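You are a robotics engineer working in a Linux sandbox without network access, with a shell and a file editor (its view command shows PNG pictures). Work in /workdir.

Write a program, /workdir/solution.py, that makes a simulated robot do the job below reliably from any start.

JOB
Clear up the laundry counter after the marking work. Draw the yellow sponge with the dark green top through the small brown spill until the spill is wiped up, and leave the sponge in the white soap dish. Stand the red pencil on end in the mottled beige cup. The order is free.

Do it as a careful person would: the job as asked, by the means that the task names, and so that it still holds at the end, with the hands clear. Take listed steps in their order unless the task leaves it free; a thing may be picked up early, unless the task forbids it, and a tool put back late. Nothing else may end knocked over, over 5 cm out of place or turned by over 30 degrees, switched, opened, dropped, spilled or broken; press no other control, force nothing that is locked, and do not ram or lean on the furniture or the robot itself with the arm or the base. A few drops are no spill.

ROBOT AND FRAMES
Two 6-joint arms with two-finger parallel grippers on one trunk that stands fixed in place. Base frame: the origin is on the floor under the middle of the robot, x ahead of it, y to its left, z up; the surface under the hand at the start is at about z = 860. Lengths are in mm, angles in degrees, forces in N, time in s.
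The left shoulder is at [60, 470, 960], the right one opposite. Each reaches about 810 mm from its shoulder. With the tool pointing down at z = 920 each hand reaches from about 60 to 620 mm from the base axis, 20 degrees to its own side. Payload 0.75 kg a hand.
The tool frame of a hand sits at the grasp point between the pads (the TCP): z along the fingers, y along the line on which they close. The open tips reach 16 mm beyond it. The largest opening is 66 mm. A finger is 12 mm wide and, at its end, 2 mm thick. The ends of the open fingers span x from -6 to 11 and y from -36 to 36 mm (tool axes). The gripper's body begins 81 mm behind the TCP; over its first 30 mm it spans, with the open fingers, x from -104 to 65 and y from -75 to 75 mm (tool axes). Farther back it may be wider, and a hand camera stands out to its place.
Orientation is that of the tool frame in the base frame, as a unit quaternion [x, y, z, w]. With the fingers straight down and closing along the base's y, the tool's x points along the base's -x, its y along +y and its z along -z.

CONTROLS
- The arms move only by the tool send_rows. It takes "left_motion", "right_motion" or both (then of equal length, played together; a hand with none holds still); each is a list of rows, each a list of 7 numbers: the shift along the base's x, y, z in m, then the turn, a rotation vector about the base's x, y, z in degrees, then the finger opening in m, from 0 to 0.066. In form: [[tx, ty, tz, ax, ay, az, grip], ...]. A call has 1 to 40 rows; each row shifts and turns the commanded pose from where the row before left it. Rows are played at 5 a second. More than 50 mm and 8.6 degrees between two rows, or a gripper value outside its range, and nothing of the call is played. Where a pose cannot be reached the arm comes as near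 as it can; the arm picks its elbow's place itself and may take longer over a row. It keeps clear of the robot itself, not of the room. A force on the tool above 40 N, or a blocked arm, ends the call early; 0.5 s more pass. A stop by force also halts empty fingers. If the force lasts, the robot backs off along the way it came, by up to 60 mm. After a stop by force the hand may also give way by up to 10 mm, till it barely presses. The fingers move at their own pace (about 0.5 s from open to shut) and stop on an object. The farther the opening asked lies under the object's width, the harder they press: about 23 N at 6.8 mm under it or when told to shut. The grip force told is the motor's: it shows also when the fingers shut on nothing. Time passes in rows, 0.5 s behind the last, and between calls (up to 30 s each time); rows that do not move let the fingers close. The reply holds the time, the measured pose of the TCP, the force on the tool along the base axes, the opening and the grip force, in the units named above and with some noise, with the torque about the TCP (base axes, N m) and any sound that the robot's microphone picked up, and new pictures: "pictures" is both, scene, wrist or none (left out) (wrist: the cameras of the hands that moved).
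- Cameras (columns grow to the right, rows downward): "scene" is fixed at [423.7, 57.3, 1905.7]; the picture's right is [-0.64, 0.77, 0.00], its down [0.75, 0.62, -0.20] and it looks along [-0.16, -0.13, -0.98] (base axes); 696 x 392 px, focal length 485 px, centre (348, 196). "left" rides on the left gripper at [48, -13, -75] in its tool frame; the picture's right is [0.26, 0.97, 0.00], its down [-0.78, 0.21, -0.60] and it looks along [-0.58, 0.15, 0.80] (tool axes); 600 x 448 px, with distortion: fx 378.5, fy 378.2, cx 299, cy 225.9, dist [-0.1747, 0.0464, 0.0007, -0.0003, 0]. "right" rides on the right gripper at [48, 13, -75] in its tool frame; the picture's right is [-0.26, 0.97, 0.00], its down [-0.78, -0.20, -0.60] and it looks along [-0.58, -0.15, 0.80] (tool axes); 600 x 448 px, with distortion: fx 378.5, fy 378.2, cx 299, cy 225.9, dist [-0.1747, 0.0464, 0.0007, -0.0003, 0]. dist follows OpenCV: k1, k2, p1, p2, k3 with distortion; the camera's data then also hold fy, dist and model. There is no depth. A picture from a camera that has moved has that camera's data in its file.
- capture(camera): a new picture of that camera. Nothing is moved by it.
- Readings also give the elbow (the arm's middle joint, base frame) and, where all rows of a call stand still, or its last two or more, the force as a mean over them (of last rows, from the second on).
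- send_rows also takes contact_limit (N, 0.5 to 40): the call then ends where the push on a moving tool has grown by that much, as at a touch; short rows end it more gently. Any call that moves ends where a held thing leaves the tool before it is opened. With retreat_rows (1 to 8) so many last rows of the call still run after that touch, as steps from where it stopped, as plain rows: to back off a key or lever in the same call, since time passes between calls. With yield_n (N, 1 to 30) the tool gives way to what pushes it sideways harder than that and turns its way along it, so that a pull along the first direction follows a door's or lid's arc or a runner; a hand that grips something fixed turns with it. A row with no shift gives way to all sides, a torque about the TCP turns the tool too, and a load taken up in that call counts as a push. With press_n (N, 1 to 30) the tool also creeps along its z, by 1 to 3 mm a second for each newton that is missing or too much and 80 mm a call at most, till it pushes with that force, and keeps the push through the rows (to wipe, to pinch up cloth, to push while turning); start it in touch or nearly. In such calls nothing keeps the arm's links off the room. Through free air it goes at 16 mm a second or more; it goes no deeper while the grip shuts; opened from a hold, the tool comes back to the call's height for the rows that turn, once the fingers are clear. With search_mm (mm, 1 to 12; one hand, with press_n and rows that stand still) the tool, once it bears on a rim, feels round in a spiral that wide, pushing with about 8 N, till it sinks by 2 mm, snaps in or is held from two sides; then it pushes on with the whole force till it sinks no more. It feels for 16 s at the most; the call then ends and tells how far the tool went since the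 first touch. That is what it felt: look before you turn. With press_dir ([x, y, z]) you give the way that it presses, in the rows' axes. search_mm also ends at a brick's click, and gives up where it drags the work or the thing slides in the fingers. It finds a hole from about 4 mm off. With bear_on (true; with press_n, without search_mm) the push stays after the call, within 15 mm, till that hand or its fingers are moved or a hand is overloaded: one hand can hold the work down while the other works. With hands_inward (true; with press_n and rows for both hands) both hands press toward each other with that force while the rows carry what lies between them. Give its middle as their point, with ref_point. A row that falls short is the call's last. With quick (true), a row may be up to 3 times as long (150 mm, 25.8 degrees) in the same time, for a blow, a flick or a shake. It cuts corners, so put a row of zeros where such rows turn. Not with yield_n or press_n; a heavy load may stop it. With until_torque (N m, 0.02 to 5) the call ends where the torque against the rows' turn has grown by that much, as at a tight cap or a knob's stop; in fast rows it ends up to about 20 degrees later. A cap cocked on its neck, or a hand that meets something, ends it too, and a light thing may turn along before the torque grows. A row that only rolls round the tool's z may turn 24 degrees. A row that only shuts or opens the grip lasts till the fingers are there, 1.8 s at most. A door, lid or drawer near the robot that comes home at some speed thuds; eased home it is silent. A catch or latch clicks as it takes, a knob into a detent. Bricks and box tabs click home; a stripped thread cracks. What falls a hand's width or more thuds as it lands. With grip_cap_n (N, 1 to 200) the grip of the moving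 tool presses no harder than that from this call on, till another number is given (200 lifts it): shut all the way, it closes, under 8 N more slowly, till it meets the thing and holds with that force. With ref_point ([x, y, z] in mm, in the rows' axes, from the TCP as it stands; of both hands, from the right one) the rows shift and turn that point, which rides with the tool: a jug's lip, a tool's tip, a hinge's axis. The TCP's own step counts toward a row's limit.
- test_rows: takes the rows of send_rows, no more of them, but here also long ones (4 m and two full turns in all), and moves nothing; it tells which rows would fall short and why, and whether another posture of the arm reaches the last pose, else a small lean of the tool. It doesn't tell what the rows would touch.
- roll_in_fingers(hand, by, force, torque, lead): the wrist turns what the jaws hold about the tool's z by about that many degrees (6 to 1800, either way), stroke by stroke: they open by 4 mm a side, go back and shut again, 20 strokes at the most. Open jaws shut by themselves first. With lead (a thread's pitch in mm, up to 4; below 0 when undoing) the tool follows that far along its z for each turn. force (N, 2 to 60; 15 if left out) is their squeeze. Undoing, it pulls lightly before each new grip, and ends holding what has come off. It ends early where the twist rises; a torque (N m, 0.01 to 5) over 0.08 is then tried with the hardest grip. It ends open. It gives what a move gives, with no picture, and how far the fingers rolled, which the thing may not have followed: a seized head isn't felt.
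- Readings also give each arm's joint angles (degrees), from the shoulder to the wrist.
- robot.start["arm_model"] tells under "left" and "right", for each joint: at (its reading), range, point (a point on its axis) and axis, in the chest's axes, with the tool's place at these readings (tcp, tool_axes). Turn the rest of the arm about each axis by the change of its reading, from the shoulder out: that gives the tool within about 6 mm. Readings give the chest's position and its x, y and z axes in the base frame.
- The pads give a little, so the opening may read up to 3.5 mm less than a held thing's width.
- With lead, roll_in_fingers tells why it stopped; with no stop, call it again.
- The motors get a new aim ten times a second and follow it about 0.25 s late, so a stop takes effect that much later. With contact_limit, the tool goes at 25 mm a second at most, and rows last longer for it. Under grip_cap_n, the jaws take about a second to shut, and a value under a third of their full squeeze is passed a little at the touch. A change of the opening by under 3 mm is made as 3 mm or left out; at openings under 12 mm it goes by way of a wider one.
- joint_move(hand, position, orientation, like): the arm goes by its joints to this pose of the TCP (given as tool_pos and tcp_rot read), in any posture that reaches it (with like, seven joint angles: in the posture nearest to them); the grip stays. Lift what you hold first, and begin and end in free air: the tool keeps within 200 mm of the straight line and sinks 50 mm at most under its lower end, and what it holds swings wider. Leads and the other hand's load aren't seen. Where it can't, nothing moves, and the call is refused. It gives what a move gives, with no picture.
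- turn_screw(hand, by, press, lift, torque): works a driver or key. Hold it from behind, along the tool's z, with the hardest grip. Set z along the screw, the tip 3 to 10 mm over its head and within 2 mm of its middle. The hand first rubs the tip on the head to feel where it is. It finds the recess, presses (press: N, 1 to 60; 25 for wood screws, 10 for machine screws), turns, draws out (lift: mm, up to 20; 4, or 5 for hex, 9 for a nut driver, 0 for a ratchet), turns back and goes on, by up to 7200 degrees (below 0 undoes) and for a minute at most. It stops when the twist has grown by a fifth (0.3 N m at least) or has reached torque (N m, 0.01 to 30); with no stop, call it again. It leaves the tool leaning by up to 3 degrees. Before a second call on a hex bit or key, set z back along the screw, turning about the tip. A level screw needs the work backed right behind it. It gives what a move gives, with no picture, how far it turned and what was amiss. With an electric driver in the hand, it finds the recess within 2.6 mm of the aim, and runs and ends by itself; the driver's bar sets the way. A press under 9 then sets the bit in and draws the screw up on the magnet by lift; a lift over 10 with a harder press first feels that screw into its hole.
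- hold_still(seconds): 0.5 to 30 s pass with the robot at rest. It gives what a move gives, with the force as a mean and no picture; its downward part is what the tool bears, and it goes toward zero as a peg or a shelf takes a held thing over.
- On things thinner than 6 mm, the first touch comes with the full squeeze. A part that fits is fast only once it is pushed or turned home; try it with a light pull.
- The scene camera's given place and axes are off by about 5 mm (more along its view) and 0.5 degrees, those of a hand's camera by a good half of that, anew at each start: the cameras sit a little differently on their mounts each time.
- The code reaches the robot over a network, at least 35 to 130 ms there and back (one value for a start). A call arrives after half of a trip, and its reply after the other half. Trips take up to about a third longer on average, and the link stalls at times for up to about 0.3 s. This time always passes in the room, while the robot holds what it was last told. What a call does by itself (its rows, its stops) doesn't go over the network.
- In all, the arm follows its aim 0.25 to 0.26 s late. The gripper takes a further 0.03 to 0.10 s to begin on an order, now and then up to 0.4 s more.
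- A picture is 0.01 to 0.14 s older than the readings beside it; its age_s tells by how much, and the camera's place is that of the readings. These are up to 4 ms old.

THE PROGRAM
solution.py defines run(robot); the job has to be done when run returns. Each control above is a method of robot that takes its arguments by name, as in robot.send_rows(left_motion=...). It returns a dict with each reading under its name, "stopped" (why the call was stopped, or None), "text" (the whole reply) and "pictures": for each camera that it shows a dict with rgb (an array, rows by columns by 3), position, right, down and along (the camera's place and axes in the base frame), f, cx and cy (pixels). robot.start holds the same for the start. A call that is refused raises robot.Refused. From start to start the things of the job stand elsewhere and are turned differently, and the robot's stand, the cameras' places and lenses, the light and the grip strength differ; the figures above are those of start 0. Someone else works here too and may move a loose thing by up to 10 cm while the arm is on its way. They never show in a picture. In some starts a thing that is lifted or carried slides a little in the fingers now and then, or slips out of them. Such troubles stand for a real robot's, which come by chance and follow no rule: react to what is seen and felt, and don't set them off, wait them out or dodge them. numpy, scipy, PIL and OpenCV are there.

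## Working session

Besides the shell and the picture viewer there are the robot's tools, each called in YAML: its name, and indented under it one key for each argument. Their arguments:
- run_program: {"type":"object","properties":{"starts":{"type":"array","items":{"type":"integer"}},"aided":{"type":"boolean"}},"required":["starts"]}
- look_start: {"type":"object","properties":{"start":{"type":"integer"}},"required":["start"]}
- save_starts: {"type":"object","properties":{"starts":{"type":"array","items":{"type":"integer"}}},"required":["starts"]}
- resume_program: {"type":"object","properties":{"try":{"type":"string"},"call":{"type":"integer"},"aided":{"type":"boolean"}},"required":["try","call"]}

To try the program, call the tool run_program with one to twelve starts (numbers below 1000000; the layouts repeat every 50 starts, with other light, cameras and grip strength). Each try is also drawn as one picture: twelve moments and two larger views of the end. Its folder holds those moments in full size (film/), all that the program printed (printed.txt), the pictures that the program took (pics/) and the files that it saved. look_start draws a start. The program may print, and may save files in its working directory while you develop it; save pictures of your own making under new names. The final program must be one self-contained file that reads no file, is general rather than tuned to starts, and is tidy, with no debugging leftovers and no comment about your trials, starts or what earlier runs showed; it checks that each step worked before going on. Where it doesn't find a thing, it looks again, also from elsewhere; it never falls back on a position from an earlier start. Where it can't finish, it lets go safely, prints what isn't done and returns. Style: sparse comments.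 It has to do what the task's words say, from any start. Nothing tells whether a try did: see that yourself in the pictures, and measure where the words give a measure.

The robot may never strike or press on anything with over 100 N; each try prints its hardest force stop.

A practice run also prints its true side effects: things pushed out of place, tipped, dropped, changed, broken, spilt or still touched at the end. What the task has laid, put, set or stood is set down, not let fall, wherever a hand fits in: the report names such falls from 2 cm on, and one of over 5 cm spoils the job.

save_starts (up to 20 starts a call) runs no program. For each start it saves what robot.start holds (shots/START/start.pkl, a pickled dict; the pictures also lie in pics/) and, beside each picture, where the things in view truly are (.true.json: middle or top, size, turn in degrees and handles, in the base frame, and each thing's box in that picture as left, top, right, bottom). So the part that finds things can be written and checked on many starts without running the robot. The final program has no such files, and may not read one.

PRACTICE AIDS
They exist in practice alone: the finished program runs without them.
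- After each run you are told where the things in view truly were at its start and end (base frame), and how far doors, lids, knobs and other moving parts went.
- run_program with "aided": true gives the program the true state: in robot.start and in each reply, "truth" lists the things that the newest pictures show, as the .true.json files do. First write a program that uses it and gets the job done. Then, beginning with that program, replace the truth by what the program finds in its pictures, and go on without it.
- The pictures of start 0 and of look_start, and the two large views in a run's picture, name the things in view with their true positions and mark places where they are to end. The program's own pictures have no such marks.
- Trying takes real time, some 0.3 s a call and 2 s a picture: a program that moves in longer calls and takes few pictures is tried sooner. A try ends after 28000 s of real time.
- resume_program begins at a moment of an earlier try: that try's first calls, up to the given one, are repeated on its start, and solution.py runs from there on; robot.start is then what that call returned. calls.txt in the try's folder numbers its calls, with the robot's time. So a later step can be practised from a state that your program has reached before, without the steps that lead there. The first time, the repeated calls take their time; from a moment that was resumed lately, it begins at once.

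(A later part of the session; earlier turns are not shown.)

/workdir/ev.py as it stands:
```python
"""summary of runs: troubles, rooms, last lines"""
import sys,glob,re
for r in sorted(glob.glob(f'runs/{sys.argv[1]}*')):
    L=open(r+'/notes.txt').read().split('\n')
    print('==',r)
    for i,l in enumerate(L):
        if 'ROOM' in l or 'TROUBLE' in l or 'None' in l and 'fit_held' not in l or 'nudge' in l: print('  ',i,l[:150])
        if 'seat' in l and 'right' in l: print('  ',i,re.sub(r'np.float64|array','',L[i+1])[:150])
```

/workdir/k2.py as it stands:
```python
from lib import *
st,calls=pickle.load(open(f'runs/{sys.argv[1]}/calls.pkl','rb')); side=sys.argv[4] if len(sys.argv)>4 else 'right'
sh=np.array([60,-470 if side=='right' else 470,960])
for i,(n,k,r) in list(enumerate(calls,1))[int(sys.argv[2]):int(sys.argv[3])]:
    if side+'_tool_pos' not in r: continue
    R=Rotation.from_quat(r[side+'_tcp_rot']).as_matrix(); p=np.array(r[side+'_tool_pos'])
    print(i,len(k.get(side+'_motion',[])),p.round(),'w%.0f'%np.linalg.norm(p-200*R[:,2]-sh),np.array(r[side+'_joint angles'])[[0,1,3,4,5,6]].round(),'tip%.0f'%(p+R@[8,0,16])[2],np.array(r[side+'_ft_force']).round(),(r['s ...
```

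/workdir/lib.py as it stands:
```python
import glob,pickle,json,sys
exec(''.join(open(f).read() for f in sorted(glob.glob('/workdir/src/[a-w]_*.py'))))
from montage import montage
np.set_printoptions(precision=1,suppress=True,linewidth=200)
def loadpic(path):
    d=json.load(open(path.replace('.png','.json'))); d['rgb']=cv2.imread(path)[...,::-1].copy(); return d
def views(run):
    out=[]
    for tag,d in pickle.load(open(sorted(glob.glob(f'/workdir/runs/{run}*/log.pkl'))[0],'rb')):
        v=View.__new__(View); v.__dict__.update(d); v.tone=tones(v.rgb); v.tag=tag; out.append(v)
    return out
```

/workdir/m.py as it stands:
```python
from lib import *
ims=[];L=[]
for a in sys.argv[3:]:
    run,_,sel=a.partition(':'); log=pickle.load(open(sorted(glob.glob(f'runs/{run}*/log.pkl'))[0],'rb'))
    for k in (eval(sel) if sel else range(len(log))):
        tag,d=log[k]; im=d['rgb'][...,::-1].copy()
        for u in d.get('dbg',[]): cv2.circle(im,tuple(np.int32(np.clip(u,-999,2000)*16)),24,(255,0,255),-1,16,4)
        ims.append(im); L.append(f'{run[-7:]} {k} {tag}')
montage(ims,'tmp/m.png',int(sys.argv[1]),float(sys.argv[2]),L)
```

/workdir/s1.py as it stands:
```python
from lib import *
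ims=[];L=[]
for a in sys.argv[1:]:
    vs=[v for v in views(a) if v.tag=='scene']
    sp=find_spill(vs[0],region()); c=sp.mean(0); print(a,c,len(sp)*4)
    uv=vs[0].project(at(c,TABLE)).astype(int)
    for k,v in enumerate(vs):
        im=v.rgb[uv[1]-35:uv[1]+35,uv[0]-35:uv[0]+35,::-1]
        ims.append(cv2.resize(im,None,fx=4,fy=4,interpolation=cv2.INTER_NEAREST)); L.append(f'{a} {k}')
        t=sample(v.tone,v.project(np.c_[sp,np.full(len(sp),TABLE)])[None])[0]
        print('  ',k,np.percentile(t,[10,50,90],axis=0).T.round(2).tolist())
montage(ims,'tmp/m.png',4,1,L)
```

run_program:
  starts: [0,1,4,7,16,25,29,37]

```text
start 0: the program ran to its end; ended at 195 s after 101 calls; force stops 0; side effects: none; picture: runs/023_start0/film.png
truly, at the start (base frame, mm): sponge middle [322.0, -251.0, 876.0]; soap dish middle [605.0, -240.0, 868.0], turned 112.0 degrees; eye pencil middle [315.0, 38.0, 864.0], turned 175.0 degrees; brush cup middle [364.0, 184.0, 905.0], turned 58.0 degrees; ultrasonic cleaner start button middle [521.0, 220.0, 909.0], slid to -0.0 (shut 0.0, open 4.0); ultrasonic cleaner lid middle [608.0, 260.0, 984.0], turned to -0.0 degrees (shut 0.0, open 105.0); ultrasonic cleaner middle [592.0, 260.0, 920.0], turned -90.0 degrees
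truly, at the end (base frame, mm): sponge middle [605.0, -242.0, 880.0]; soap dish middle [604.0, -240.0, 868.0], turned 112.0 degrees; eye pencil middle [367.0, 177.0, 923.0], turned -153.0 degrees; brush cup middle [364.0, 184.0, 905.0], turned 58.0 degrees; green wiping cloth middle [412.0, -522.0, 863.0], its own corners [[313.0, -418.0, 863.0], [307.0, -616.0, 863.0], [506.0, -622.0, 864.0], [512.0, -425.0, 865.0]], 100% lying open
truly, parts that move: ultrasonic cleaner start button slides from 0 (shut) to 4 (open) mm: -0 at the start, -0 to -0 on the way, -0 at the end; ultrasonic cleaner lid turns from 0 (shut) to 105 (open) degrees: -0 at the start, -0 to -0 on the way, -0 at the end; battery charger spring contact slides from 0 (shut) to 4 (open) mm: -0 at the start, -0 to -0 on the way, -0 at the end; cleaning cupboard right door turns from 0 (shut) to 100 (open) degrees: 0 at the start, 0 to 0 on the way, 0 at the end; hand vacuum power button slides from 0 (shut) to 2 (open) mm: -0 at the start, -0 to -0 on the way, -0 at the end; laundry chest top drawer slides from 0 (shut) to 420 (open) mm: 0 at the start, 0 to 0 on the way, 0 at the end
calls 101

start 1: the program ran to its end; ended at 407 s after 178 calls; force stops 1, the hardest at 47 N; side effects: none; picture: runs/023_start1/film.png
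truly, at the start (base frame, mm): sponge middle [396.0, -84.0, 876.0]; soap dish middle [549.0, -108.0, 868.0], turned 129.0 degrees; eye pencil middle [455.0, 183.0, 864.0], turned -178.0 degrees; brush cup middle [536.0, 174.0, 905.0], turned 120.0 degrees; ultrasonic cleaner start button middle [571.0, 320.0, 909.0], slid to -0.0 (shut 0.0, open 4.0)
truly, at the end (base frame, mm): sponge middle [552.0, -107.0, 880.0]; soap dish middle [549.0, -108.0, 868.0], turned 129.0 degrees; eye pencil middle [523.0, 189.0, 930.0], turned -134.0 degrees; brush cup middle [536.0, 174.0, 905.0], turned 120.0 degrees; green wiping cloth middle [462.0, -422.0, 863.0], its own corners [[363.0, -318.0, 863.0], [357.0, -516.0, 863.0], [556.0, -522.0, 864.0], [562.0, -325.0, 865.0]], 100% lying open
truly, parts that move: ultrasonic cleaner start button slides from 0 (shut) to 4 (open) mm: -0 at the start, -0 to -0 on the way, -0 at the end; ultrasonic cleaner lid turns from 0 (shut) to 105 (open) degrees: -0 at the start, -0 to -0 on the way, -0 at the end; towel warmer door turns from 0 (shut) to 110 (open) degrees: 0 at the start, 0 to 0 on the way, 0 at the end; battery charger spring contact slides from 0 (shut) to 4 (open) mm: -0 at the start, -0 to -0 on the way, -0 at the end; cleaning cupboard right door turns from 0 (shut) to 100 (open) degrees: 0 at the start, 0 to 0 on the way, 0 at the end; hand vacuum power button slides from 0 (shut) to 2 (open) mm: -0 at the start, -0 to -0 on the way, -0 at the end
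Trouble: the dish is not where it was.
   !! 146 [] stopped in row 1 (left hand): the force on the tool passed its limit at 47 N (the readings are from after the 
Trouble: the fingers missed the pencil.
calls 178

start 4: the program ran to its end; ended at 194 s after 99 calls; force stops 0; side effects: none; picture: runs/023_start4/film.png
truly, at the start (base frame, mm): sponge middle [373.0, -117.0, 876.0]; soap dish middle [583.0, -133.0, 868.0], turned -62.0 degrees; eye pencil middle [306.0, 59.0, 864.0], turned -161.0 degrees; brush cup middle [329.0, 229.0, 905.0], turned 91.0 degrees; ultrasonic cleaner start button middle [521.0, 320.0, 909.0], slid to -0.0 (shut 0.0, open 4.0); green wiping cloth middle [412.0, -422.0, 863.0], its own corners [[313.0, -318.0, 863.0], [307.0, -516.0, 863.0], [506.0, -522.0, 864.0], [512.0, -325.0, 865.0]], 100% lying open
truly, at the end (base frame, mm): sponge middle [584.0, -132.0, 880.0]; soap dish middle [583.0, -133.0, 868.0], turned -62.0 degrees; eye pencil middle [332.0, 222.0, 923.0], turned 94.0 degrees; brush cup middle [329.0, 229.0, 905.0], turned 91.0 degrees; green wiping cloth middle [412.0, -422.0, 863.0], its own corners [[313.0, -318.0, 863.0], [307.0, -516.0, 863.0], [506.0, -522.0, 864.0], [512.0, -325.0, 865.0]], 100% lying open; towel warmer door middle [577.0, -661.0, 1059.0], turned to 0.0 degrees (shut 0.0, open 110.0)
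truly, parts that move: ultrasonic cleaner start button slides from 0 (shut) to 4 (open) mm: -0 at the start, -0 to -0 on the way, -0 at the end; ultrasonic cleaner lid turns from 0 (shut) to 105 (open) degrees: -0 at the start, -0 to -0 on the way, -0 at the end; towel warmer door turns from 0 (shut) to 110 (open) degrees: 0 at the start, 0 to 0 on the way, 0 at the end; hand vacuum power button slides from 0 (shut) to 2 (open) mm: -0 at the start, -0 to -0 on the way, -0 at the end; battery charger spring contact slides from 0 (shut) to 4 (open) mm: -0 at the start, -0 to -0 on the way, -0 at the end
calls 99

start 7: the program ran to its end; ended at 202 s after 100 calls; force stops 0; side effects: none; picture: runs/023_start7/film.png
truly, at the start (base frame, mm): sponge middle [403.0, -36.0, 876.0]; soap dish middle [633.0, -194.0, 868.0], turned 170.0 degrees; eye pencil middle [374.0, 239.0, 864.0], turned 6.0 degrees; brush cup middle [551.0, 186.0, 905.0], turned 156.0 degrees; ultrasonic cleaner start button middle [571.0, 370.0, 909.0], slid to -0.0 (shut 0.0, open 4.0); green wiping cloth middle [462.0, -372.0, 863.0], its own corners [[363.0, -268.0, 863.0], [357.0, -466.0, 863.0], [556.0, -472.0, 864.0], [562.0, -275.0, 865.0]], 100% lying open; ultrasonic cleaner lid middle [658.0, 410.0, 984.0], turned to -0.0 degrees (shut 0.0, open 105.0)
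truly, at the end (base frame, mm): sponge middle [634.0, -194.0, 880.0]; soap dish middle [633.0, -194.0, 868.0], turned 170.0 degrees; eye pencil middle [565.0, 175.0, 930.0], turned 55.0 degrees; brush cup middle [551.0, 186.0, 905.0], turned 156.0 degrees; mixing cup middle [470.0, 650.0, 903.0], turned -90.0 degrees; green wiping cloth middle [462.0, -372.0, 863.0], its own corners [[363.0, -268.0, 863.0], [357.0, -466.0, 863.0], [556.0, -472.0, 864.0], [562.0, -275.0, 865.0]], 100% lying open; ultrasonic cleaner start button middle [571.0, 370.0, 909.0], slid to -0.0 (shut 0.0, open 4.0); towel warmer door middle [627.0, -611.0, 1059.0], turned to 0.0 degrees (shut 0.0, open 110.0)
truly, parts that move: ultrasonic cleaner start button slides from 0 (shut) to 4 (open) mm: -0 at the start, -0 to -0 on the way, -0 at the end; ultrasonic cleaner lid turns from 0 (shut) to 105 (open) degrees: -0 at the start, -0 to -0 on the way, -0 at the end; towel warmer door turns from 0 (shut) to 110 (open) degrees: 0 at the start, 0 to 0 on the way, 0 at the end; cleaning cupboard right door turns from 0 (shut) to 100 (open) degrees: 0 at the start, 0 to 0 on the way, 0 at the end; hand vacuum power button slides from 0 (shut) to 2 (open) mm: -0 at the start, -0 to -0 on the way, -0 at the end; battery charger spring contact slides from 0 (shut) to 4 (open) mm: -0 at the start, -0 to -0 on the way, -0 at the end
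calls 100

start 16: the program ran to its end; ended at 348 s after 147 calls; force stops 0; side effects: none; picture: runs/023_start16/film.png
truly, at the start (base frame, mm): sponge middle [384.0, -56.0, 876.0]; soap dish middle [573.0, -92.0, 868.0], turned 155.0 degrees; eye pencil middle [379.0, 67.0, 864.0], turned -107.0 degrees; brush cup middle [446.0, 364.0, 905.0], turned -145.0 degrees; ultrasonic cleaner start button middle [571.0, 370.0, 909.0], slid to -0.0 (shut 0.0, open 4.0); ultrasonic cleaner lid middle [658.0, 410.0, 984.0], turned to -0.0 degrees (shut 0.0, open 105.0)
truly, at the end (base frame, mm): sponge middle [572.0, -93.0, 880.0]; soap dish middle [573.0, -92.0, 868.0], turned 155.0 degrees; eye pencil middle [446.0, 356.0, 923.0], turned -128.0 degrees; brush cup middle [446.0, 364.0, 905.0], turned -145.0 degrees; mixing cup middle [470.0, 650.0, 903.0], turned -90.0 degrees; green wiping cloth middle [462.0, -372.0, 863.0], its own corners [[363.0, -268.0, 863.0], [357.0, -466.0, 863.0], [556.0, -472.0, 864.0], [562.0, -275.0, 865.0]], 100% lying open; ultrasonic cleaner start button middle [571.0, 370.0, 909.0], slid to -0.0 (shut 0.0, open 4.0); towel warmer door middle [627.0, -611.0, 1059.0], turned to 0.0 degrees (shut 0.0, open 110.0)
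truly, parts that move: ultrasonic cleaner start button slides from 0 (shut) to 4 (open) mm: -0 at the start, -0 to -0 on the way, -0 at the end; ultrasonic cleaner lid turns from 0 (shut) to 105 (open) degrees: -0 at the start, -0 to -0 on the way, -0 at the end; towel warmer door turns from 0 (shut) to 110 (open) degrees: 0 at the start, 0 to 0 on the way, 0 at the end; cleaning cupboard right door turns from 0 (shut) to 100 (open) degrees: 0 at the start, 0 to 0 on the way, 0 at the end; hand vacuum power button slides from 0 (shut) to 2 (open) mm: -0 at the start, -0 to -0 on the way, -0 at the end; battery charger spring contact slides from 0 (shut) to 4 (open) mm: -0 at the start, -0 to -0 on the way, -0 at the end; laundry chest top drawer slides from 0 (shut) to 420 (open) mm: 0 at the start, 0 to 0 on the way, 0 at the end; sensor soap dispenser switch turns from -11 (shut) to 11 (open) degrees: -11 at the start, -11 to -11 on the way, -11 at the end
Trouble: the cup is not where it was.
Trouble: the cup is not where it was.
calls 147

start 25: the program ran to its end; ended at 257 s after 131 calls; force stops 0; side effects: none; picture: runs/023_start25/film.png
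truly, at the start (base frame, mm): sponge middle [496.0, -44.0, 876.0]; soap dish middle [596.0, -112.0, 868.0], turned -88.0 degrees; eye pencil middle [364.0, 77.0, 864.0], turned -180.0 degrees; brush cup middle [385.0, 263.0, 905.0], turned 65.0 degrees; ultrasonic cleaner start button middle [521.0, 370.0, 909.0], slid to -0.0 (shut 0.0, open 4.0); ultrasonic cleaner lid middle [608.0, 410.0, 984.0], turned to -0.0 degrees (shut 0.0, open 105.0); green wiping cloth middle [412.0, -372.0, 863.0], its own corners [[313.0, -268.0, 863.0], [307.0, -466.0, 863.0], [506.0, -472.0, 864.0], [512.0, -275.0, 865.0]], 100% lying open; ultrasonic cleaner middle [592.0, 410.0, 920.0], turned -90.0 degrees
truly, at the end (base frame, mm): sponge middle [594.0, -110.0, 880.0]; soap dish middle [596.0, -112.0, 868.0], turned -88.0 degrees; eye pencil middle [385.0, 255.0, 923.0], turned 162.0 degrees; brush cup middle [385.0, 263.0, 905.0], turned 65.0 degrees; green wiping cloth middle [412.0, -372.0, 863.0], its own corners [[313.0, -268.0, 863.0], [307.0, -466.0, 863.0], [506.0, -472.0, 864.0], [512.0, -275.0, 865.0]], 100% lying open; mixing cup middle [420.0, 650.0, 903.0], turned -90.0 degrees; ultrasonic cleaner start button middle [521.0, 370.0, 909.0], slid to -0.0 (shut 0.0, open 4.0); towel warmer door middle [577.0, -611.0, 1059.0], turned to 0.0 degrees (shut 0.0, open 110.0); ultrasonic cleaner lid middle [608.0, 410.0, 984.0], turned to -0.0 degrees (shut 0.0, open 105.0); ultrasonic cleaner middle [592.0, 410.0, 920.0], turned -90.0 degrees
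truly, parts that move: ultrasonic cleaner start button slides from 0 (shut) to 4 (open) mm: -0 at the start, -0 to -0 on the way, -0 at the end; ultrasonic cleaner lid turns from 0 (shut) to 105 (open) degrees: -0 at the start, -0 to -0 on the way, -0 at the end; towel warmer door turns from 0 (shut) to 110 (open) degrees: 0 at the start, 0 to 0 on the way, 0 at the end; hand vacuum power button slides from 0 (shut) to 2 (open) mm: -0 at the start, -0 to -0 on the way, -0 at the end; battery charger spring contact slides from 0 (shut) to 4 (open) mm: -0 at the start, -0 to -0 on the way, -0 at the end
Trouble: the dish is not where it was.
   !! 49 [] stopped in row 4 (right hand): the arm was blocked; the commanded pose is now the measured one
Trouble: the arm was stopped on its way.
   !! 50 [] stopped in row 4 (right hand): the arm was blocked; the commanded pose is now the measured one
Trouble: the arm was stopped on its way.
Trouble: the dish is not where it was.
   !! 60 [] stopped in row 6 (right hand): the arm was blocked; the commanded pose is now the measured one
Trouble: the arm was stopped on its way.
calls 131

start 29: the program ran to its end; ended at 212 s after 95 calls; force stops 0; side effects: none; picture: runs/023_start29/film.png
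truly, at the start (base frame, mm): sponge middle [360.0, -198.0, 876.0]; soap dish middle [612.0, -156.0, 868.0], turned -84.0 degrees; eye pencil middle [478.0, 127.0, 864.0], turned -95.0 degrees; brush cup middle [449.0, 229.0, 905.0], turned -88.0 degrees; ultrasonic cleaner start button middle [521.0, 320.0, 909.0], slid to -0.0 (shut 0.0, open 4.0); ultrasonic cleaner lid middle [608.0, 360.0, 984.0], turned to -0.0 degrees (shut 0.0, open 105.0)
truly, at the end (base frame, mm): sponge middle [610.0, -155.0, 880.0]; soap dish middle [612.0, -156.0, 868.0], turned -84.0 degrees; eye pencil middle [462.0, 216.0, 930.0], turned 45.0 degrees; brush cup middle [449.0, 229.0, 905.0], turned -88.0 degrees; mixing cup middle [420.0, 600.0, 903.0], turned -90.0 degrees; green wiping cloth middle [412.0, -422.0, 863.0], its own corners [[313.0, -318.0, 863.0], [307.0, -516.0, 863.0], [506.0, -522.0, 864.0], [512.0, -325.0, 865.0]], 100% lying open; ultrasonic cleaner start button middle [521.0, 320.0, 909.0], slid to -0.0 (shut 0.0, open 4.0); towel warmer door middle [577.0, -661.0, 1059.0], turned to 0.0 degrees (shut 0.0, open 110.0); ultrasonic cleaner lid middle [608.0, 360.0, 984.0], turned to -0.0 degrees (shut 0.0, open 105.0); ultrasonic cleaner middle [592.0, 360.0, 920.0], turned -90.0 degrees
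truly, parts that move: ultrasonic cleaner start button slides from 0 (shut) to 4 (open) mm: -0 at the start, -0 to -0 on the way, -0 at the end; ultrasonic cleaner lid turns from 0 (shut) to 105 (open) degrees: -0 at the start, -0 to -0 on the way, -0 at the end; towel warmer door turns from 0 (shut) to 110 (open) degrees: 0 at the start, 0 to 0 on the way, 0 at the end; cleaning cupboard right door turns from 0 (shut) to 100 (open) degrees: 0 at the start, 0 to 0 on the way, 0 at the end; battery charger spring contact slides from 0 (shut) to 4 (open) mm: -0 at the start, -0 to -0 on the way, -0 at the end
calls 95

start 37: the program ran to its end; ended at 190 s after 94 calls; force stops 0; side effects: none; picture: runs/023_start37/film.png
truly, at the start (base frame, mm): sponge middle [480.0, -183.0, 876.0]; soap dish middle [628.0, -129.0, 868.0], turned 70.0 degrees; eye pencil middle [384.0, 163.0, 864.0], turned 4.0 degrees; brush cup middle [498.0, 250.0, 905.0], turned -180.0 degrees; ultrasonic cleaner start button middle [571.0, 370.0, 909.0], slid to -0.0 (shut 0.0, open 4.0); green wiping cloth middle [462.0, -372.0, 863.0], its own corners [[363.0, -268.0, 863.0], [357.0, -466.0, 863.0], [556.0, -472.0, 864.0], [562.0, -275.0, 865.0]], 100% lying open; ultrasonic cleaner lid middle [658.0, 410.0, 984.0], turned to -0.0 degrees (shut 0.0, open 105.0)
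truly, at the end (base frame, mm): sponge middle [625.0, -130.0, 880.0]; soap dish middle [628.0, -129.0, 868.0], turned 70.0 degrees; eye pencil middle [514.0, 239.0, 930.0], turned 49.0 degrees; brush cup middle [498.0, 250.0, 905.0], turned -180.0 degrees; green wiping cloth middle [462.0, -372.0, 863.0], its own corners [[363.0, -268.0, 863.0], [357.0, -466.0, 863.0], [556.0, -472.0, 864.0], [562.0, -275.0, 865.0]], 100% lying open; ultrasonic cleaner start button middle [571.0, 370.0, 909.0], slid to -0.0 (shut 0.0, open 4.0); towel warmer door middle [627.0, -611.0, 1059.0], turned to 0.0 degrees (shut 0.0, open 110.0)
truly, parts that move: ultrasonic cleaner start button slides from 0 (shut) to 4 (open) mm: -0 at the start, -0 to -0 on the way, -0 at the end; ultrasonic cleaner lid turns from 0 (shut) to 105 (open) degrees: -0 at the start, -0 to -0 on the way, -0 at the end; towel warmer door turns from 0 (shut) to 110 (open) degrees: 0 at the start, 0 to 0 on the way, 0 at the end; hand vacuum power button slides from 0 (shut) to 2 (open) mm: -0 at the start, -0 to -0 on the way, -0 at the end; mending chest top drawer slides from 0 (shut) to 420 (open) mm: 0 at the start, 0 to 0 on the way, 0 at the end; cleaning cupboard right door turns from 0 (shut) to 100 (open) degrees: 0 at the start, 0 to 0 on the way, 0 at the end; battery charger spring contact slides from 0 (shut) to 4 (open) mm: -0 at the start, -0 to -0 on the way, -0 at the end
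calls 94
```

```bash
cd /workdir && python3 ev.py 023 | cut -c1-170; sed -n 30,60p runs/023_start25/notes.txt | cut -c1-170; python3 k2.py 023_start25 45 62
```

```text
== runs/023_start0
   47      fit_sponge {'yaw': (107.44), 'score': (1.0), 'centre': ([ 611.3, -252.5,  891.5]), 'tilt': ([-1.4, -0.1, -0. ])}
== runs/023_start1
   71      fit_dish None
   72 TROUBLE the dish is not where it was
   95      fit_sponge {'yaw': (134.88), 'score': (1.0), 'centre': ([ 546.7, -105.2,  893.3]), 'tilt': ([ 0.1, -0. , -0. ])}
   108 TROUBLE the fingers missed the pencil
== runs/023_start16
   67      fit_sponge {'yaw': (157.12), 'score': (1.0), 'centre': ([574.1, -92.9, 893.8]), 'tilt': ([-0.4, -0.4, -0. ])}
   83 TROUBLE the cup is not where it was
   92 TROUBLE the cup is not where it was
== runs/023_start25
   9    ROOM glance/vantage/travel right walls 0 clutter 151
   12    ROOM glance/vantage/travel right walls 0 clutter 133
   15    ROOM g/take/travel right walls 0 clutter 146
   16    ROOM run/g/take right walls 0 clutter 135
   17    ROOM take/settle/go right walls 4 clutter 135
   18    ROOM take/settle/go right walls 4 clutter 135
   20    ROOM g/take/go right walls 2 clutter 126
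   31    ROOM survey/park/travel right walls 0 clutter 140
   39    ROOM glance/vantage/travel right walls 0 clutter 78
   42    ROOM glance/vantage/travel right walls 0 clutter 44
   44      fit_dish None
   45 TROUBLE the dish is not where it was
   47    ROOM recover/withdraw/go right walls 0 clutter 46
   48    ROOM survey/park/travel right walls 0 clutter 54
   49 TROUBLE the arm was stopped on its way
   50    ROOM survey/park/travel right walls 0 clutter 85
   51 TROUBLE the arm was stopped on its way
   52    ROOM survey/park/travel right walls 0 clutter 109
   57    ROOM glance/vantage/travel right walls 0 clutter 78
   60    ROOM glance/vantage/travel right walls 0 clutter 44
   62      fit_dish None
   63 TROUBLE the dish is not where it was
   65    ROOM recover/withdraw/go right walls 0 clutter 44
   66    ROOM survey/park/travel right walls 0 clutter 56
   67 TROUBLE the arm was stopped on its way
   68    ROOM survey/park/travel right walls 0 clutter 105
   73    ROOM glance/vantage/travel right walls 0 clutter 78
   76    ROOM glance/vantage/travel right walls 0 clutter 42
   80    ROOM glance/vantage/travel right walls 0 clutter 54
   87    ROOM g/run/travel right walls 0 clutter 56
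   90    ROOM run/settle/go right walls 0 clutter 52
   91    ROOM run/settle/go right walls 0 clutter 52
   92    ROOM run/settle/go right walls 0 clutter 52
   93    ROOM run/settle/go right walls 0 clutter 52
   94    ROOM run/settle/go right walls 0 clutter 52
   95    ROOM run/settle/go right walls 0 clutter 52
   96    ROOM g/run/go right walls 0 clutter 52
   97    ROOM run/settle/go right walls 0 clutter 52
   98    ROOM run/settle/go right walls 0 clutter 52
   100    ROOM run/g/let_go right walls 0 clutter 55
   104    ROOM g/seat/travel right walls 0 clutter 64
   104 26 call 99 run/g/seat right [ 574.4 -202.1  954. ] [89. 20.] 66.0 0.1
   105      fit_sponge {'yaw': (93.38), 'score': (1.0), 'centre': ([ 593.7, -108.7,  893.3]), 'tilt': ([-0.1,  0.2, -0. ])}
   107    ROOM survey/park/travel right walls 0 clutter 90
== runs/023_start29
   52      fit_sponge {'yaw': (93.6), 'score': (1.0), 'centre': ([ 607. , -152. ,  894.2]), 'tilt': ([-0.9,  3.1, -0. ])}
== runs/023_start37
   49      fit_sponge {'yaw': (71.09), 'score': (1.0), 'centre': ([ 625.7, -122.8,  893.6]), 'tilt': ([ 0.2, -0.2, -0. ])}
== runs/023_start4
   47      fit_sponge {'yaw': (115.6), 'score': (1.0), 'centre': ([ 579. , -127.2,  893.2]), 'tilt': ([-1.1,  2.8,  0. ])}
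== runs/023_start7
   48      fit_sponge {'yaw': (168.78), 'score': (1.0), 'centre': ([ 636.9, -192.1,  894.2]), 'tilt': ([-0.2, -0.7, -0. ])}
10 call 38 put_back/g/let_go right [512.1 -23.4 932.7] [45. 38.] 65.6 0.1
     held shift [ 2.7 -1.  -9.6] [ 0.   2.7 -2.9] 0.97
   ROOM survey/park/travel right walls 0 clutter 140
11 call 40 scene
>> Wiping done call 40
   done -> True
12 call 41 scene
>> Stowing done call 41
   done -> False
>> Stowing run call 41
   ROOM glance/vantage/travel right walls 0 clutter 78
13 call 43 sight/glance/vantage right [ 575.3 -198.8  955.5] [89. 19.] 65.6 0.1
     fit_dish {'yaw': np.float64(93.06), 'score': np.float64(0.96), 'centre': array([ 592.9, -113.8,  871.8]), 'tilt': array([-0. , -0.4,  0. ])}
   ROOM glance/vantage/travel right walls 0 clutter 44
14 call 45 sight/glance/vantage right [ 595.5 -208.4  929.1] [-268.   51.] 65.6 0.0
     fit_dish None
TROUBLE the dish is not where it was
>> Sponge recover call 45
   ROOM recover/withdraw/go right walls 0 clutter 46
   ROOM survey/park/travel right walls 0 clutter 54
TROUBLE the arm was stopped on its way
   ROOM survey/park/travel right walls 0 clutter 85
TROUBLE the arm was stopped on its way
   ROOM survey/park/travel right walls 0 clutter 109
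15 call 52 scene
>> Stowing done call 52
   done -> False
>> Stowing run call 52
   ROOM glance/vantage/travel right walls 0 clutter 78
16 call 54 sight/glance/vantage right [ 576.4 -200.7  952.7] [88. 19.] 65.6 0.0
     fit_dish {'yaw': np.float64(93.04), 'score': np.float64(0.97), 'centre': array([ 592.8, -113.6,  875.7]), 'tilt': array([ 0. , -0.1, -0. ])}
46 2 [ 595. -209.  928.] w550 [  11.   45.   61.   55.   71. -100.] tip912 [1. 1. 5.] 
47 5 [ 598. -208.  970.] w563 [ 11.  44.  55.  54.  76. -94.] tip954 [-2.  1. -9.] 
48 2 [ 598. -208.  970.] w563 [ 11.  44.  55.  54.  76. -94.] tip954 [-0.  1. -9.] 
49 22 [ 576. -232. 1007.] w553 [ 10.  36.  60.  48.  79. -85.] tip990 [-23.  -4.  -4.] in row 4 (ri
50 20 [ 555. -246. 1028.] w546 [ 10.  31.  63.  44.  81. -78.] tip1011 [-22.  -5.  -4.] in row 4 (ri
51 18 [ 229. -468. 1145.] w418 [ -1. -34. 104.   1. 108.  -2.] tip1129 [9. 1. 8.] 
53 19 [ 576. -201.  953.] w555 [ 22.  37.  58.  16.  70. -71.] tip936 [-23. -10.  -4.] 
54 1 [ 576. -201.  952.] w555 [ 22.  37.  58.  16.  69. -71.] tip935 [-23. -10.  -3.] 
55 6 [ 597. -206.  929.] w553 [  11.   45.   60.   54.   71. -100.] tip913 [-6. -1.  3.] 
56 1 [ 597. -206.  929.] w552 [  11.   45.   60.   55.   71. -100.] tip913 [-6.  1.  4.] 
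57 2 [ 597. -206.  928.] w552 [  11.   45.   60.   55.   71. -100.] tip912 [-7.  0.  3.] 
58 5 [ 597. -207.  970.] w561 [ 11.  43.  56.  54.  75. -95.] tip954 [-1.  0. -9.] 
59 2 [ 597. -208.  971.] w561 [ 11.  43.  56.  54.  75. -95.] tip955 [-2.  1. -9.] 
60 22 [ 555. -244. 1024.] w545 [ 10.  31.  63.  45.  81. -79.] tip1008 [-13.  -3.  -1.] in row 6 (ri
61 19 [ 231. -469. 1146.] w420 [ -1. -34. 104.   2. 108.  -2.] tip1129 [9. 1. 8.] 
```

View /workdir/runs/023_start25/film.png

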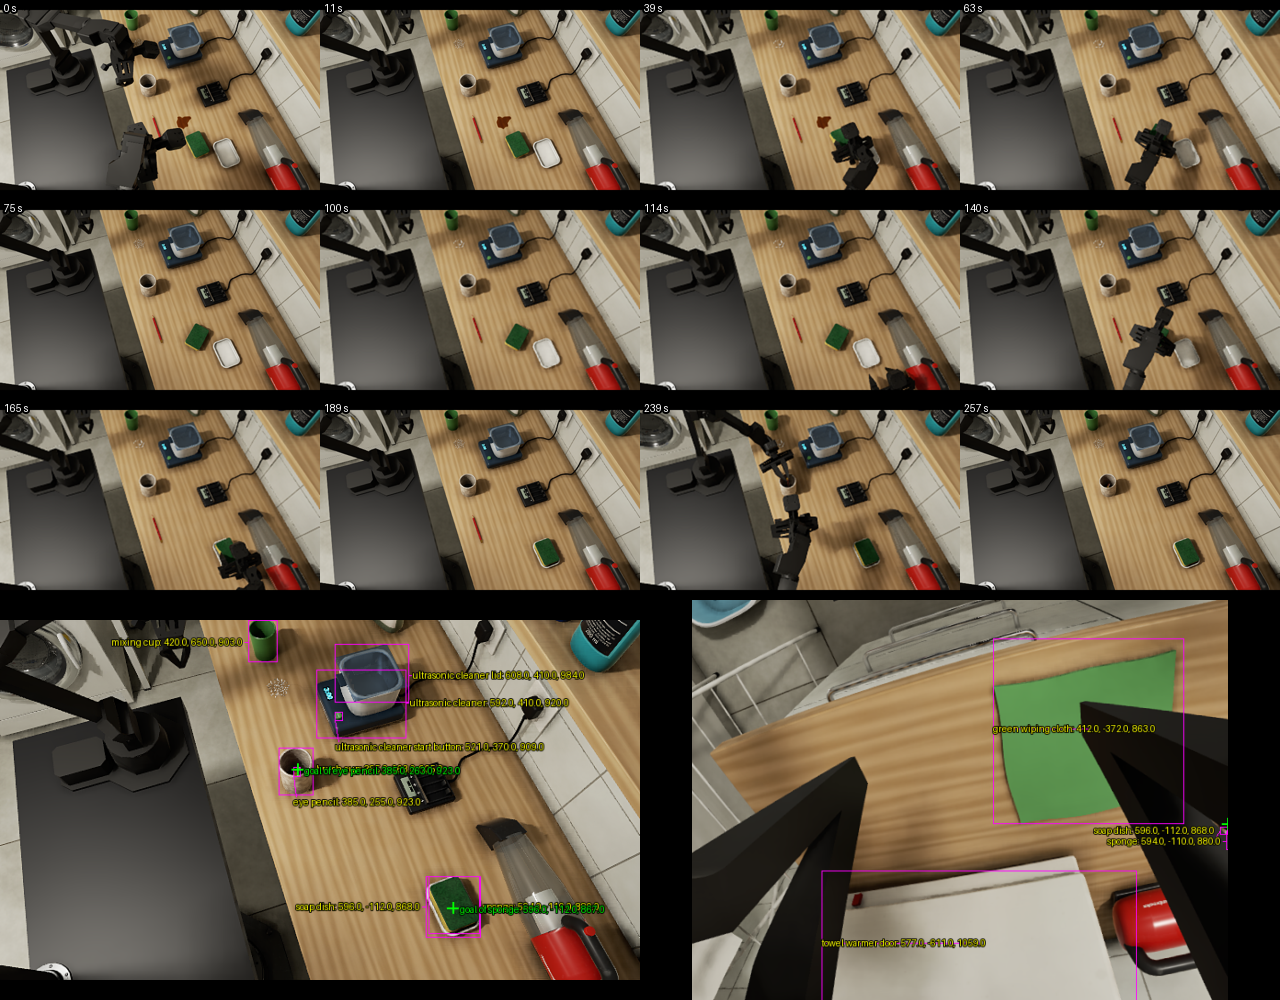

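```bash
cd /workdir && sed -n 5,125p runs/023_start1/notes.txt | grep -v "held shift" | cut -c1-150 | sed 's/np.float64//g; s/array//g' | head -100; sed -n 78,104p runs/023_start16/notes.txt | cut -c1-170| sed 's/np.float64//g; s/array//g'
```

```text
4 call 9 scene
>> Wiping done call 9
   done -> False
>> Wiping run call 9
>> Sponge take call 9
5 call 11 sight/glance/vantage right [328.2 -48.6 969.5] [-18.  12.] 65.9 0.1
     fit_sponge {'yaw': (165.57), 'score': (1.0), 'centre': ([409.4, -94.2, 894. ]), 'tilt': ([-3.5, -0.1, -0. ])}
6 call 13 sight/glance/vantage right [347.6 -74.3 928. ] [-14.  48.] 65.9 0.1
     fit_sponge {'yaw': (163.67), 'score': (0.98), 'centre': ([412.4, -89.1, 900.4]), 'tilt': ([-2.2, -1. , -0. ])}
7 call 22 g/take/measure right [403.  -93.6 928.2] [-16.  48.] 45.4 4.2
     fit_held None
8 call 26 g/run/measure right [525.6  15.7 919.3] [32. 48.] 45.4 4.5
     fit_held None
9 call 30 g/run/measure right [577.3   7.9 926.7] [63. 48.] 45.4 4.5
     fit_held None
>> Sponge put_back call 30
>> Sponge let_go call 32
10 call 35 put_back/g/let_go right [402.2 -98.8 945.6] [-17.  49.] 65.9 0.1
11 call 37 scene
>> Wiping done call 37
   done -> False
>> Wiping run call 37
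>> Sponge take call 37
12 call 39 sight/glance/vantage right [320.  -64.1 966.2] [-18.  12.] 65.9 0.0
     fit_sponge {'yaw': (163.13), 'score': (1.0), 'centre': ([400.6, -97.4, 882.7]), 'tilt': ([ 1.5,  1.2, -0. ])}
13 call 41 sight/glance/vantage right [340.  -78.8 928.8] [-16.  48.] 65.9 0.1
     fit_sponge {'yaw': (161.23), 'score': (0.96), 'centre': ([404.9, -99.9, 901. ]), 'tilt': ([-1.3, -1.1, -0. ])}
14 call 51 g/take/measure right [ 395.5 -108.3  923.1] [-19.  48.] 45.6 4.8
     fit_held None
15 call 55 g/run/measure right [525.4  19.2 924.5] [32. 48.] 45.6 5.2
     fit_held None
16 call 59 g/run/measure right [585.4   5.1 923.1] [62. 52.] 45.6 5.6
     fit_held None
>> Sponge put_back call 59
>> Sponge let_go call 61
17 call 64 put_back/g/let_go right [ 416.8 -127.4  945.2] [-19.  48.] 65.7 0.1
18 call 66 scene
>> Wiping done call 66
   done -> False
>> Wiping run call 66
>> Sponge take call 66
19 call 68 sight/glance/vantage right [336.8 -82.7 967.3] [-24.  12.] 65.7 0.2
     fit_sponge {'yaw': (161.57), 'score': (1.0), 'centre': ([ 415.6, -128.9,  880.8]), 'tilt': ([ 1.4,  1.1, -0. ])}
20 call 70 sight/glance/vantage right [ 357.5 -110.1  930.4] [-18.  48.] 65.7 0.1
     fit_sponge {'yaw': (159.56), 'score': (0.97), 'centre': ([ 419.4, -129.9,  901.4]), 'tilt': ([-1.7, -0.7, -0. ])}
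21 call 78 g/take/measure right [ 409.  -136.3  923.5] [-21.  47.] 45.4 5.7
     fit_held None
22 call 82 g/run/measure right [526.8  16.2 920.9] [32. 48.] 45.4 5.6
     fit_held None
23 call 88 g/run/measure right [577.5   9.7 925. ] [62. 49.] 45.4 5.6
     fit_held None
>> Sponge put_back call 88
>> Sponge let_go call 90
24 call 93 put_back/g/let_go right [ 409.9 -137.1  941.9] [-21.  48.] 65.5 0.0
25 call 95 scene
>> Wiping done call 95
   done -> True
26 call 96 scene
>> Stowing done call 96
   done -> False
>> Stowing run call 96
27 call 98 sight/glance/vantage right [ 555.6 -164.6  959.4] [-234.   13.] 65.5 0.0
     fit_dish {'yaw': (133.7), 'score': (0.86), 'centre': ([ 541.5, -106.5,  862.8]), 'tilt': ([ 7.3, -3.5, -0.2])}
28 call 100 sight/glance/vantage right [488.1 -76.1 927.7] [-46.  34.] 65.5 0.1
     fit_dish None
TROUBLE the dish is not where it was
>> Sponge recover call 100
29 call 105 scene
>> Stowing done call 105
   done -> False
>> Stowing run call 105
30 call 107 sight/glance/vantage right [ 556.5 -165.1  962. ] [-234.   13.] 65.5 0.1
     fit_dish {'yaw': (134.5), 'score': (0.89), 'centre': ([ 536.4, -115.5,  877.4]), 'tilt': ([-5.2,  5.1, -0. ])}
31 call 110 sight/glance/vantage right [495.5 -62.5 932.1] [-45.  35.] 65.5 0.0
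     fit_dish {'yaw': (130.87), 'score': (0.87), 'centre': ([ 558. , -114.9,  888.4]), 'tilt': ([-1.5, -0.2, -0. ])}
>> Sponge take call 110
32 call 112 sight/glance/vantage right [335.5 -91.8 980.5] [-25.  12.] 65.5 0.0
     fit_sponge {'yaw': (161.24), 'score': (1.0), 'centre': ([ 412.5, -138.7,  886.3]), 'tilt': ([ 1.3, -0.7,  0. ])}
33 call 114 sight/glance/vantage right [ 361.7 -124.7  930.6] [-18.  32.] 65.5 0.1
     fit_sponge {'yaw': (160.46), 'score': (1.0), 'centre': ([ 411.7, -140.4,  897. ]), 'tilt': ([-0.7, -0.7, -0. ])}
34 call 124 g/take/measure right [ 405.3 -150.6  926.5] [-20.  32.] 52.4 2.7
35 call 126 g/run/measure right [ 552.4 -123.   939.8] [-48.  35.] 52.4 2.6
>> Sponge let_go call 131
36 call 134 run/g/let_go right [ 552.8 -122.3  961.8] [-48.  35.] 65.5 0.0
>> Stowing seat call 134
37 call 136 run/g/seat right [ 556.9 -165.6  963.1] [-235.   15.] 65.5 0.0
     fit_sponge {'yaw': (134.88), 'score': (1.0), 'centre': ([ 546.7, -105.2,  893.3]), 'tilt': ([ 0.1, -0. , -0. ])}
38 call 138 scene
>> Stowing done call 138
   done -> True
39 call 139 scene
>> Standing done call 139
   done -> False
>> Standing run call 139
>> Standing take call 139
40 call 141 take/sight/vantage left [449.8 143.5 964.3] [-269.    2.] 65.9 0.1
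41 call 143 g/take/sight left [449.2 223.3 918.7] [-267.  -16.] 65.9 0.0
     fit_pencil {'xy': ([456.4, 177. ]), 'yaw': (92.97), 'score': (1.0)}
TROUBLE the fingers missed the pencil
>> Standing recover call 146
30 call 113 take/sight/vantage left [324.6  85.8 963.7] [-17.  -1.] 66.0 0.0
31 call 115 g/take/sight left [418.5  51.5 908.3] [-18.  -1.] 66.0 0.0
     fit_pencil {'xy': ([380.5,  68. ]), 'yaw': (-18.43), 'score': (1.0)}
>> Standing line_up call 120
32 call 123 g/line_up/watch right [ 227.8  132.  1050.3] [55. 37.] 66.0 0.0
     fit_cup {'yaw': (-0.0), 'score': (0.66), 'centre': ([478. , 413. , 919.1]), 'tilt': ([ 0.7, -0.8,  0. ])}
TROUBLE the cup is not where it was
>> Standing recover call 123
33 call 126 scene
>> Standing done call 126
   done -> False
>> Standing run call 126
>> Standing line_up call 126
34 call 129 g/line_up/watch right [ 220.7  136.5 1049.1] [55. 37.] 66.0 0.2
     fit_cup {'yaw': (-0.01), 'score': (0.63), 'centre': ([479.2, 413.2, 919.8]), 'tilt': ([ 0.6, -1.1,  0. ])}
TROUBLE the cup is not where it was
>> Standing recover call 129
35 call 132 scene
>> Standing done call 132
   done -> False
>> Standing run call 132
>> Standing line_up call 132
36 call 135 g/line_up/watch right [ 221.8  135.  1048.5] [55. 37.] 66.0 0.0
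     fit_cup {'yaw': (0.02), 'score': (0.75), 'centre': ([437.8, 362.9, 942.1]), 'tilt': ([-2.2, -0.9, -0. ])}
37 call 137 g/line_up/watch right [ 366.1   53.9 1067.2] [85. 39.] 66.0 0.0
     fit_cup {'yaw': (0.0), 'score': (0.69), 'centre': ([446.3, 366.4, 957.3]), 'tilt': ([-0.2, -2.2, -0. ])}
38 call 141 g/g/run right [ 366.    52.7 1068. ] [85. 39.] 66.0 0.1
```

```bash
cd /workdir && python3 s1.py 023_start1 | head -1 && cp tmp/m.png tmp/a.png && python3 m.py 3 0.7 "023_start25:[14]" "023_start1:[28,31,41]" "023_start16:[32,36]" && python3 k2.py 023_start1 142 150 left; python3 k2.py 023_start1 22 30; sed -n 108,130p runs/023_start1/notes.txt | cut -c1-150
```

```text
023_start1 [526.   34.5] 2336
143 1 [449. 223. 919.] w458 [ 26.  19.  93.  16.  61. 113.] tip905 [ 3. -2.  4.] 
144 3 [452. 224. 895.] w421 [ 29.  16. 103.  10.  43. 115.] tip882 [15. -8. -2.] 
145 5 [452. 222. 882.] w413 [ 30.  17. 105.  10.  39. 114.] tip869 [-2.  4. 26.] 
146 3 [454. 221. 882.] w413 [ 30.  17. 105.  10.  38. 114.] tip869 [ 3. -4. -1.] in row 1 (le
147 4 [453. 222. 883.] w414 [ 30.  17. 105.  10.  39. 115.] tip870 [-1.  1. -1.] 
148 5 [452. 222. 925.] w427 [ 30.  13. 102.   9.  46. 116.] tip912 [ -0.   1. -10.] 
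149 2 [453. 222. 926.] w427 [ 30.  13. 102.   8.  46. 116.] tip914 [ 6. -1. -6.] 
150 17 [ 230.  469. 1140.] w417 [ -0. -33. 104.   1. 109.   0.] tip1124 [10. -2.  8.] 
23 13 [522.  18. 923.] w549 [ 51.  43.  61. -28.  36.  34.] tip907 [2. 2. 5.] 
24 1 [525.  16. 913.] w545 [ 51.  44.  63. -32.  34.  38.] tip896 [2. 3. 5.] 
25 20 [525.  15. 925.] w547 [ 51.  43.  62. -30.  35.  35.] tip908 [ 0.  1. -8.] 
26 1 [526.  16. 925.] w547 [ 51.  43.  62. -30.  35.  35.] tip909 [ 0.  0. -7.] 
27 9 [573.   8. 928.] w580 [ 39.  51.  45.  21.  44. -35.] tip911 [-22. -17.  -2.] 
28 1 [575.   8. 915.] w578 [ 39.  52.  46.  21.  42. -35.] tip898 [4. 1. 6.] 
29 24 [577.   8. 932.] w583 [ 39.  52.  42.  20.  45. -34.] tip915 [ 1.  0. -8.] 
30 1 [577.   8. 933.] w584 [ 39.  52.  42.  20.  45. -34.] tip916 [  1.   1. -10.] 
     fit_pencil {'xy': array([456.4, 177. ]), 'yaw': np.float64(92.97), 'score': np.float64(1.0)}
TROUBLE the fingers missed the pencil
>> Standing recover call 146
42 call 151 scene
>> Standing done call 151
43 call 153 g/done/watch right [ 476.8   -7.3 1016.9] [84. 37.] 65.5 0.0
     fit_cup {'yaw': np.float64(-0.0), 'score': np.float64(0.69), 'centre': array([523.4, 172.8, 955.6]), 'tilt': array([ 0.2, -2. ,  0. ])}
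   done -> False
>> Standing run call 154
>> Standing take call 154
44 call 156 take/sight/vantage left [452.4 245.3 963. ] [-90.  -0.] 65.7 0.0
45 call 158 g/take/sight left [453.8 123.5 909.3] [-89. -13.] 65.7 0.0
     fit_pencil {'xy': array([449.9, 178.5]), 'yaw': np.float64(-88.74), 'score': np.float64(1.0)}
>> Standing line_up call 163
46 call 166 g/line_up/watch right [ 362.3   74.3 1016.6] [44. 37.] 65.5 0.0
     fit_cup {'yaw': np.float64(0.04), 'score': np.float64(0.72), 'centre': array([541.4, 174.3, 962.9]), 'tilt': array([-1.6, -2.9, -0. ])}
47 call 168 g/line_up/watch right [ 443.3    6.3 1032.4] [74. 39.] 65.5 0.1
     fit_cup {'yaw': np.float64(-0.0), 'score': np.float64(0.75), 'centre': array([526.4, 175. , 955.1]), 'tilt': array([ 0.3, -1.8,  0. ])}
48 call 172 g/g/run right [ 442.9    5.5 1033.9] [74. 39.] 65.5 0.2
49 call 175 g/g/run right [ 442.7    4.8 1035. ] [74. 39.] 65.5 0.1
50 call 178 scene
>> Standing done call 178
   done -> True
```

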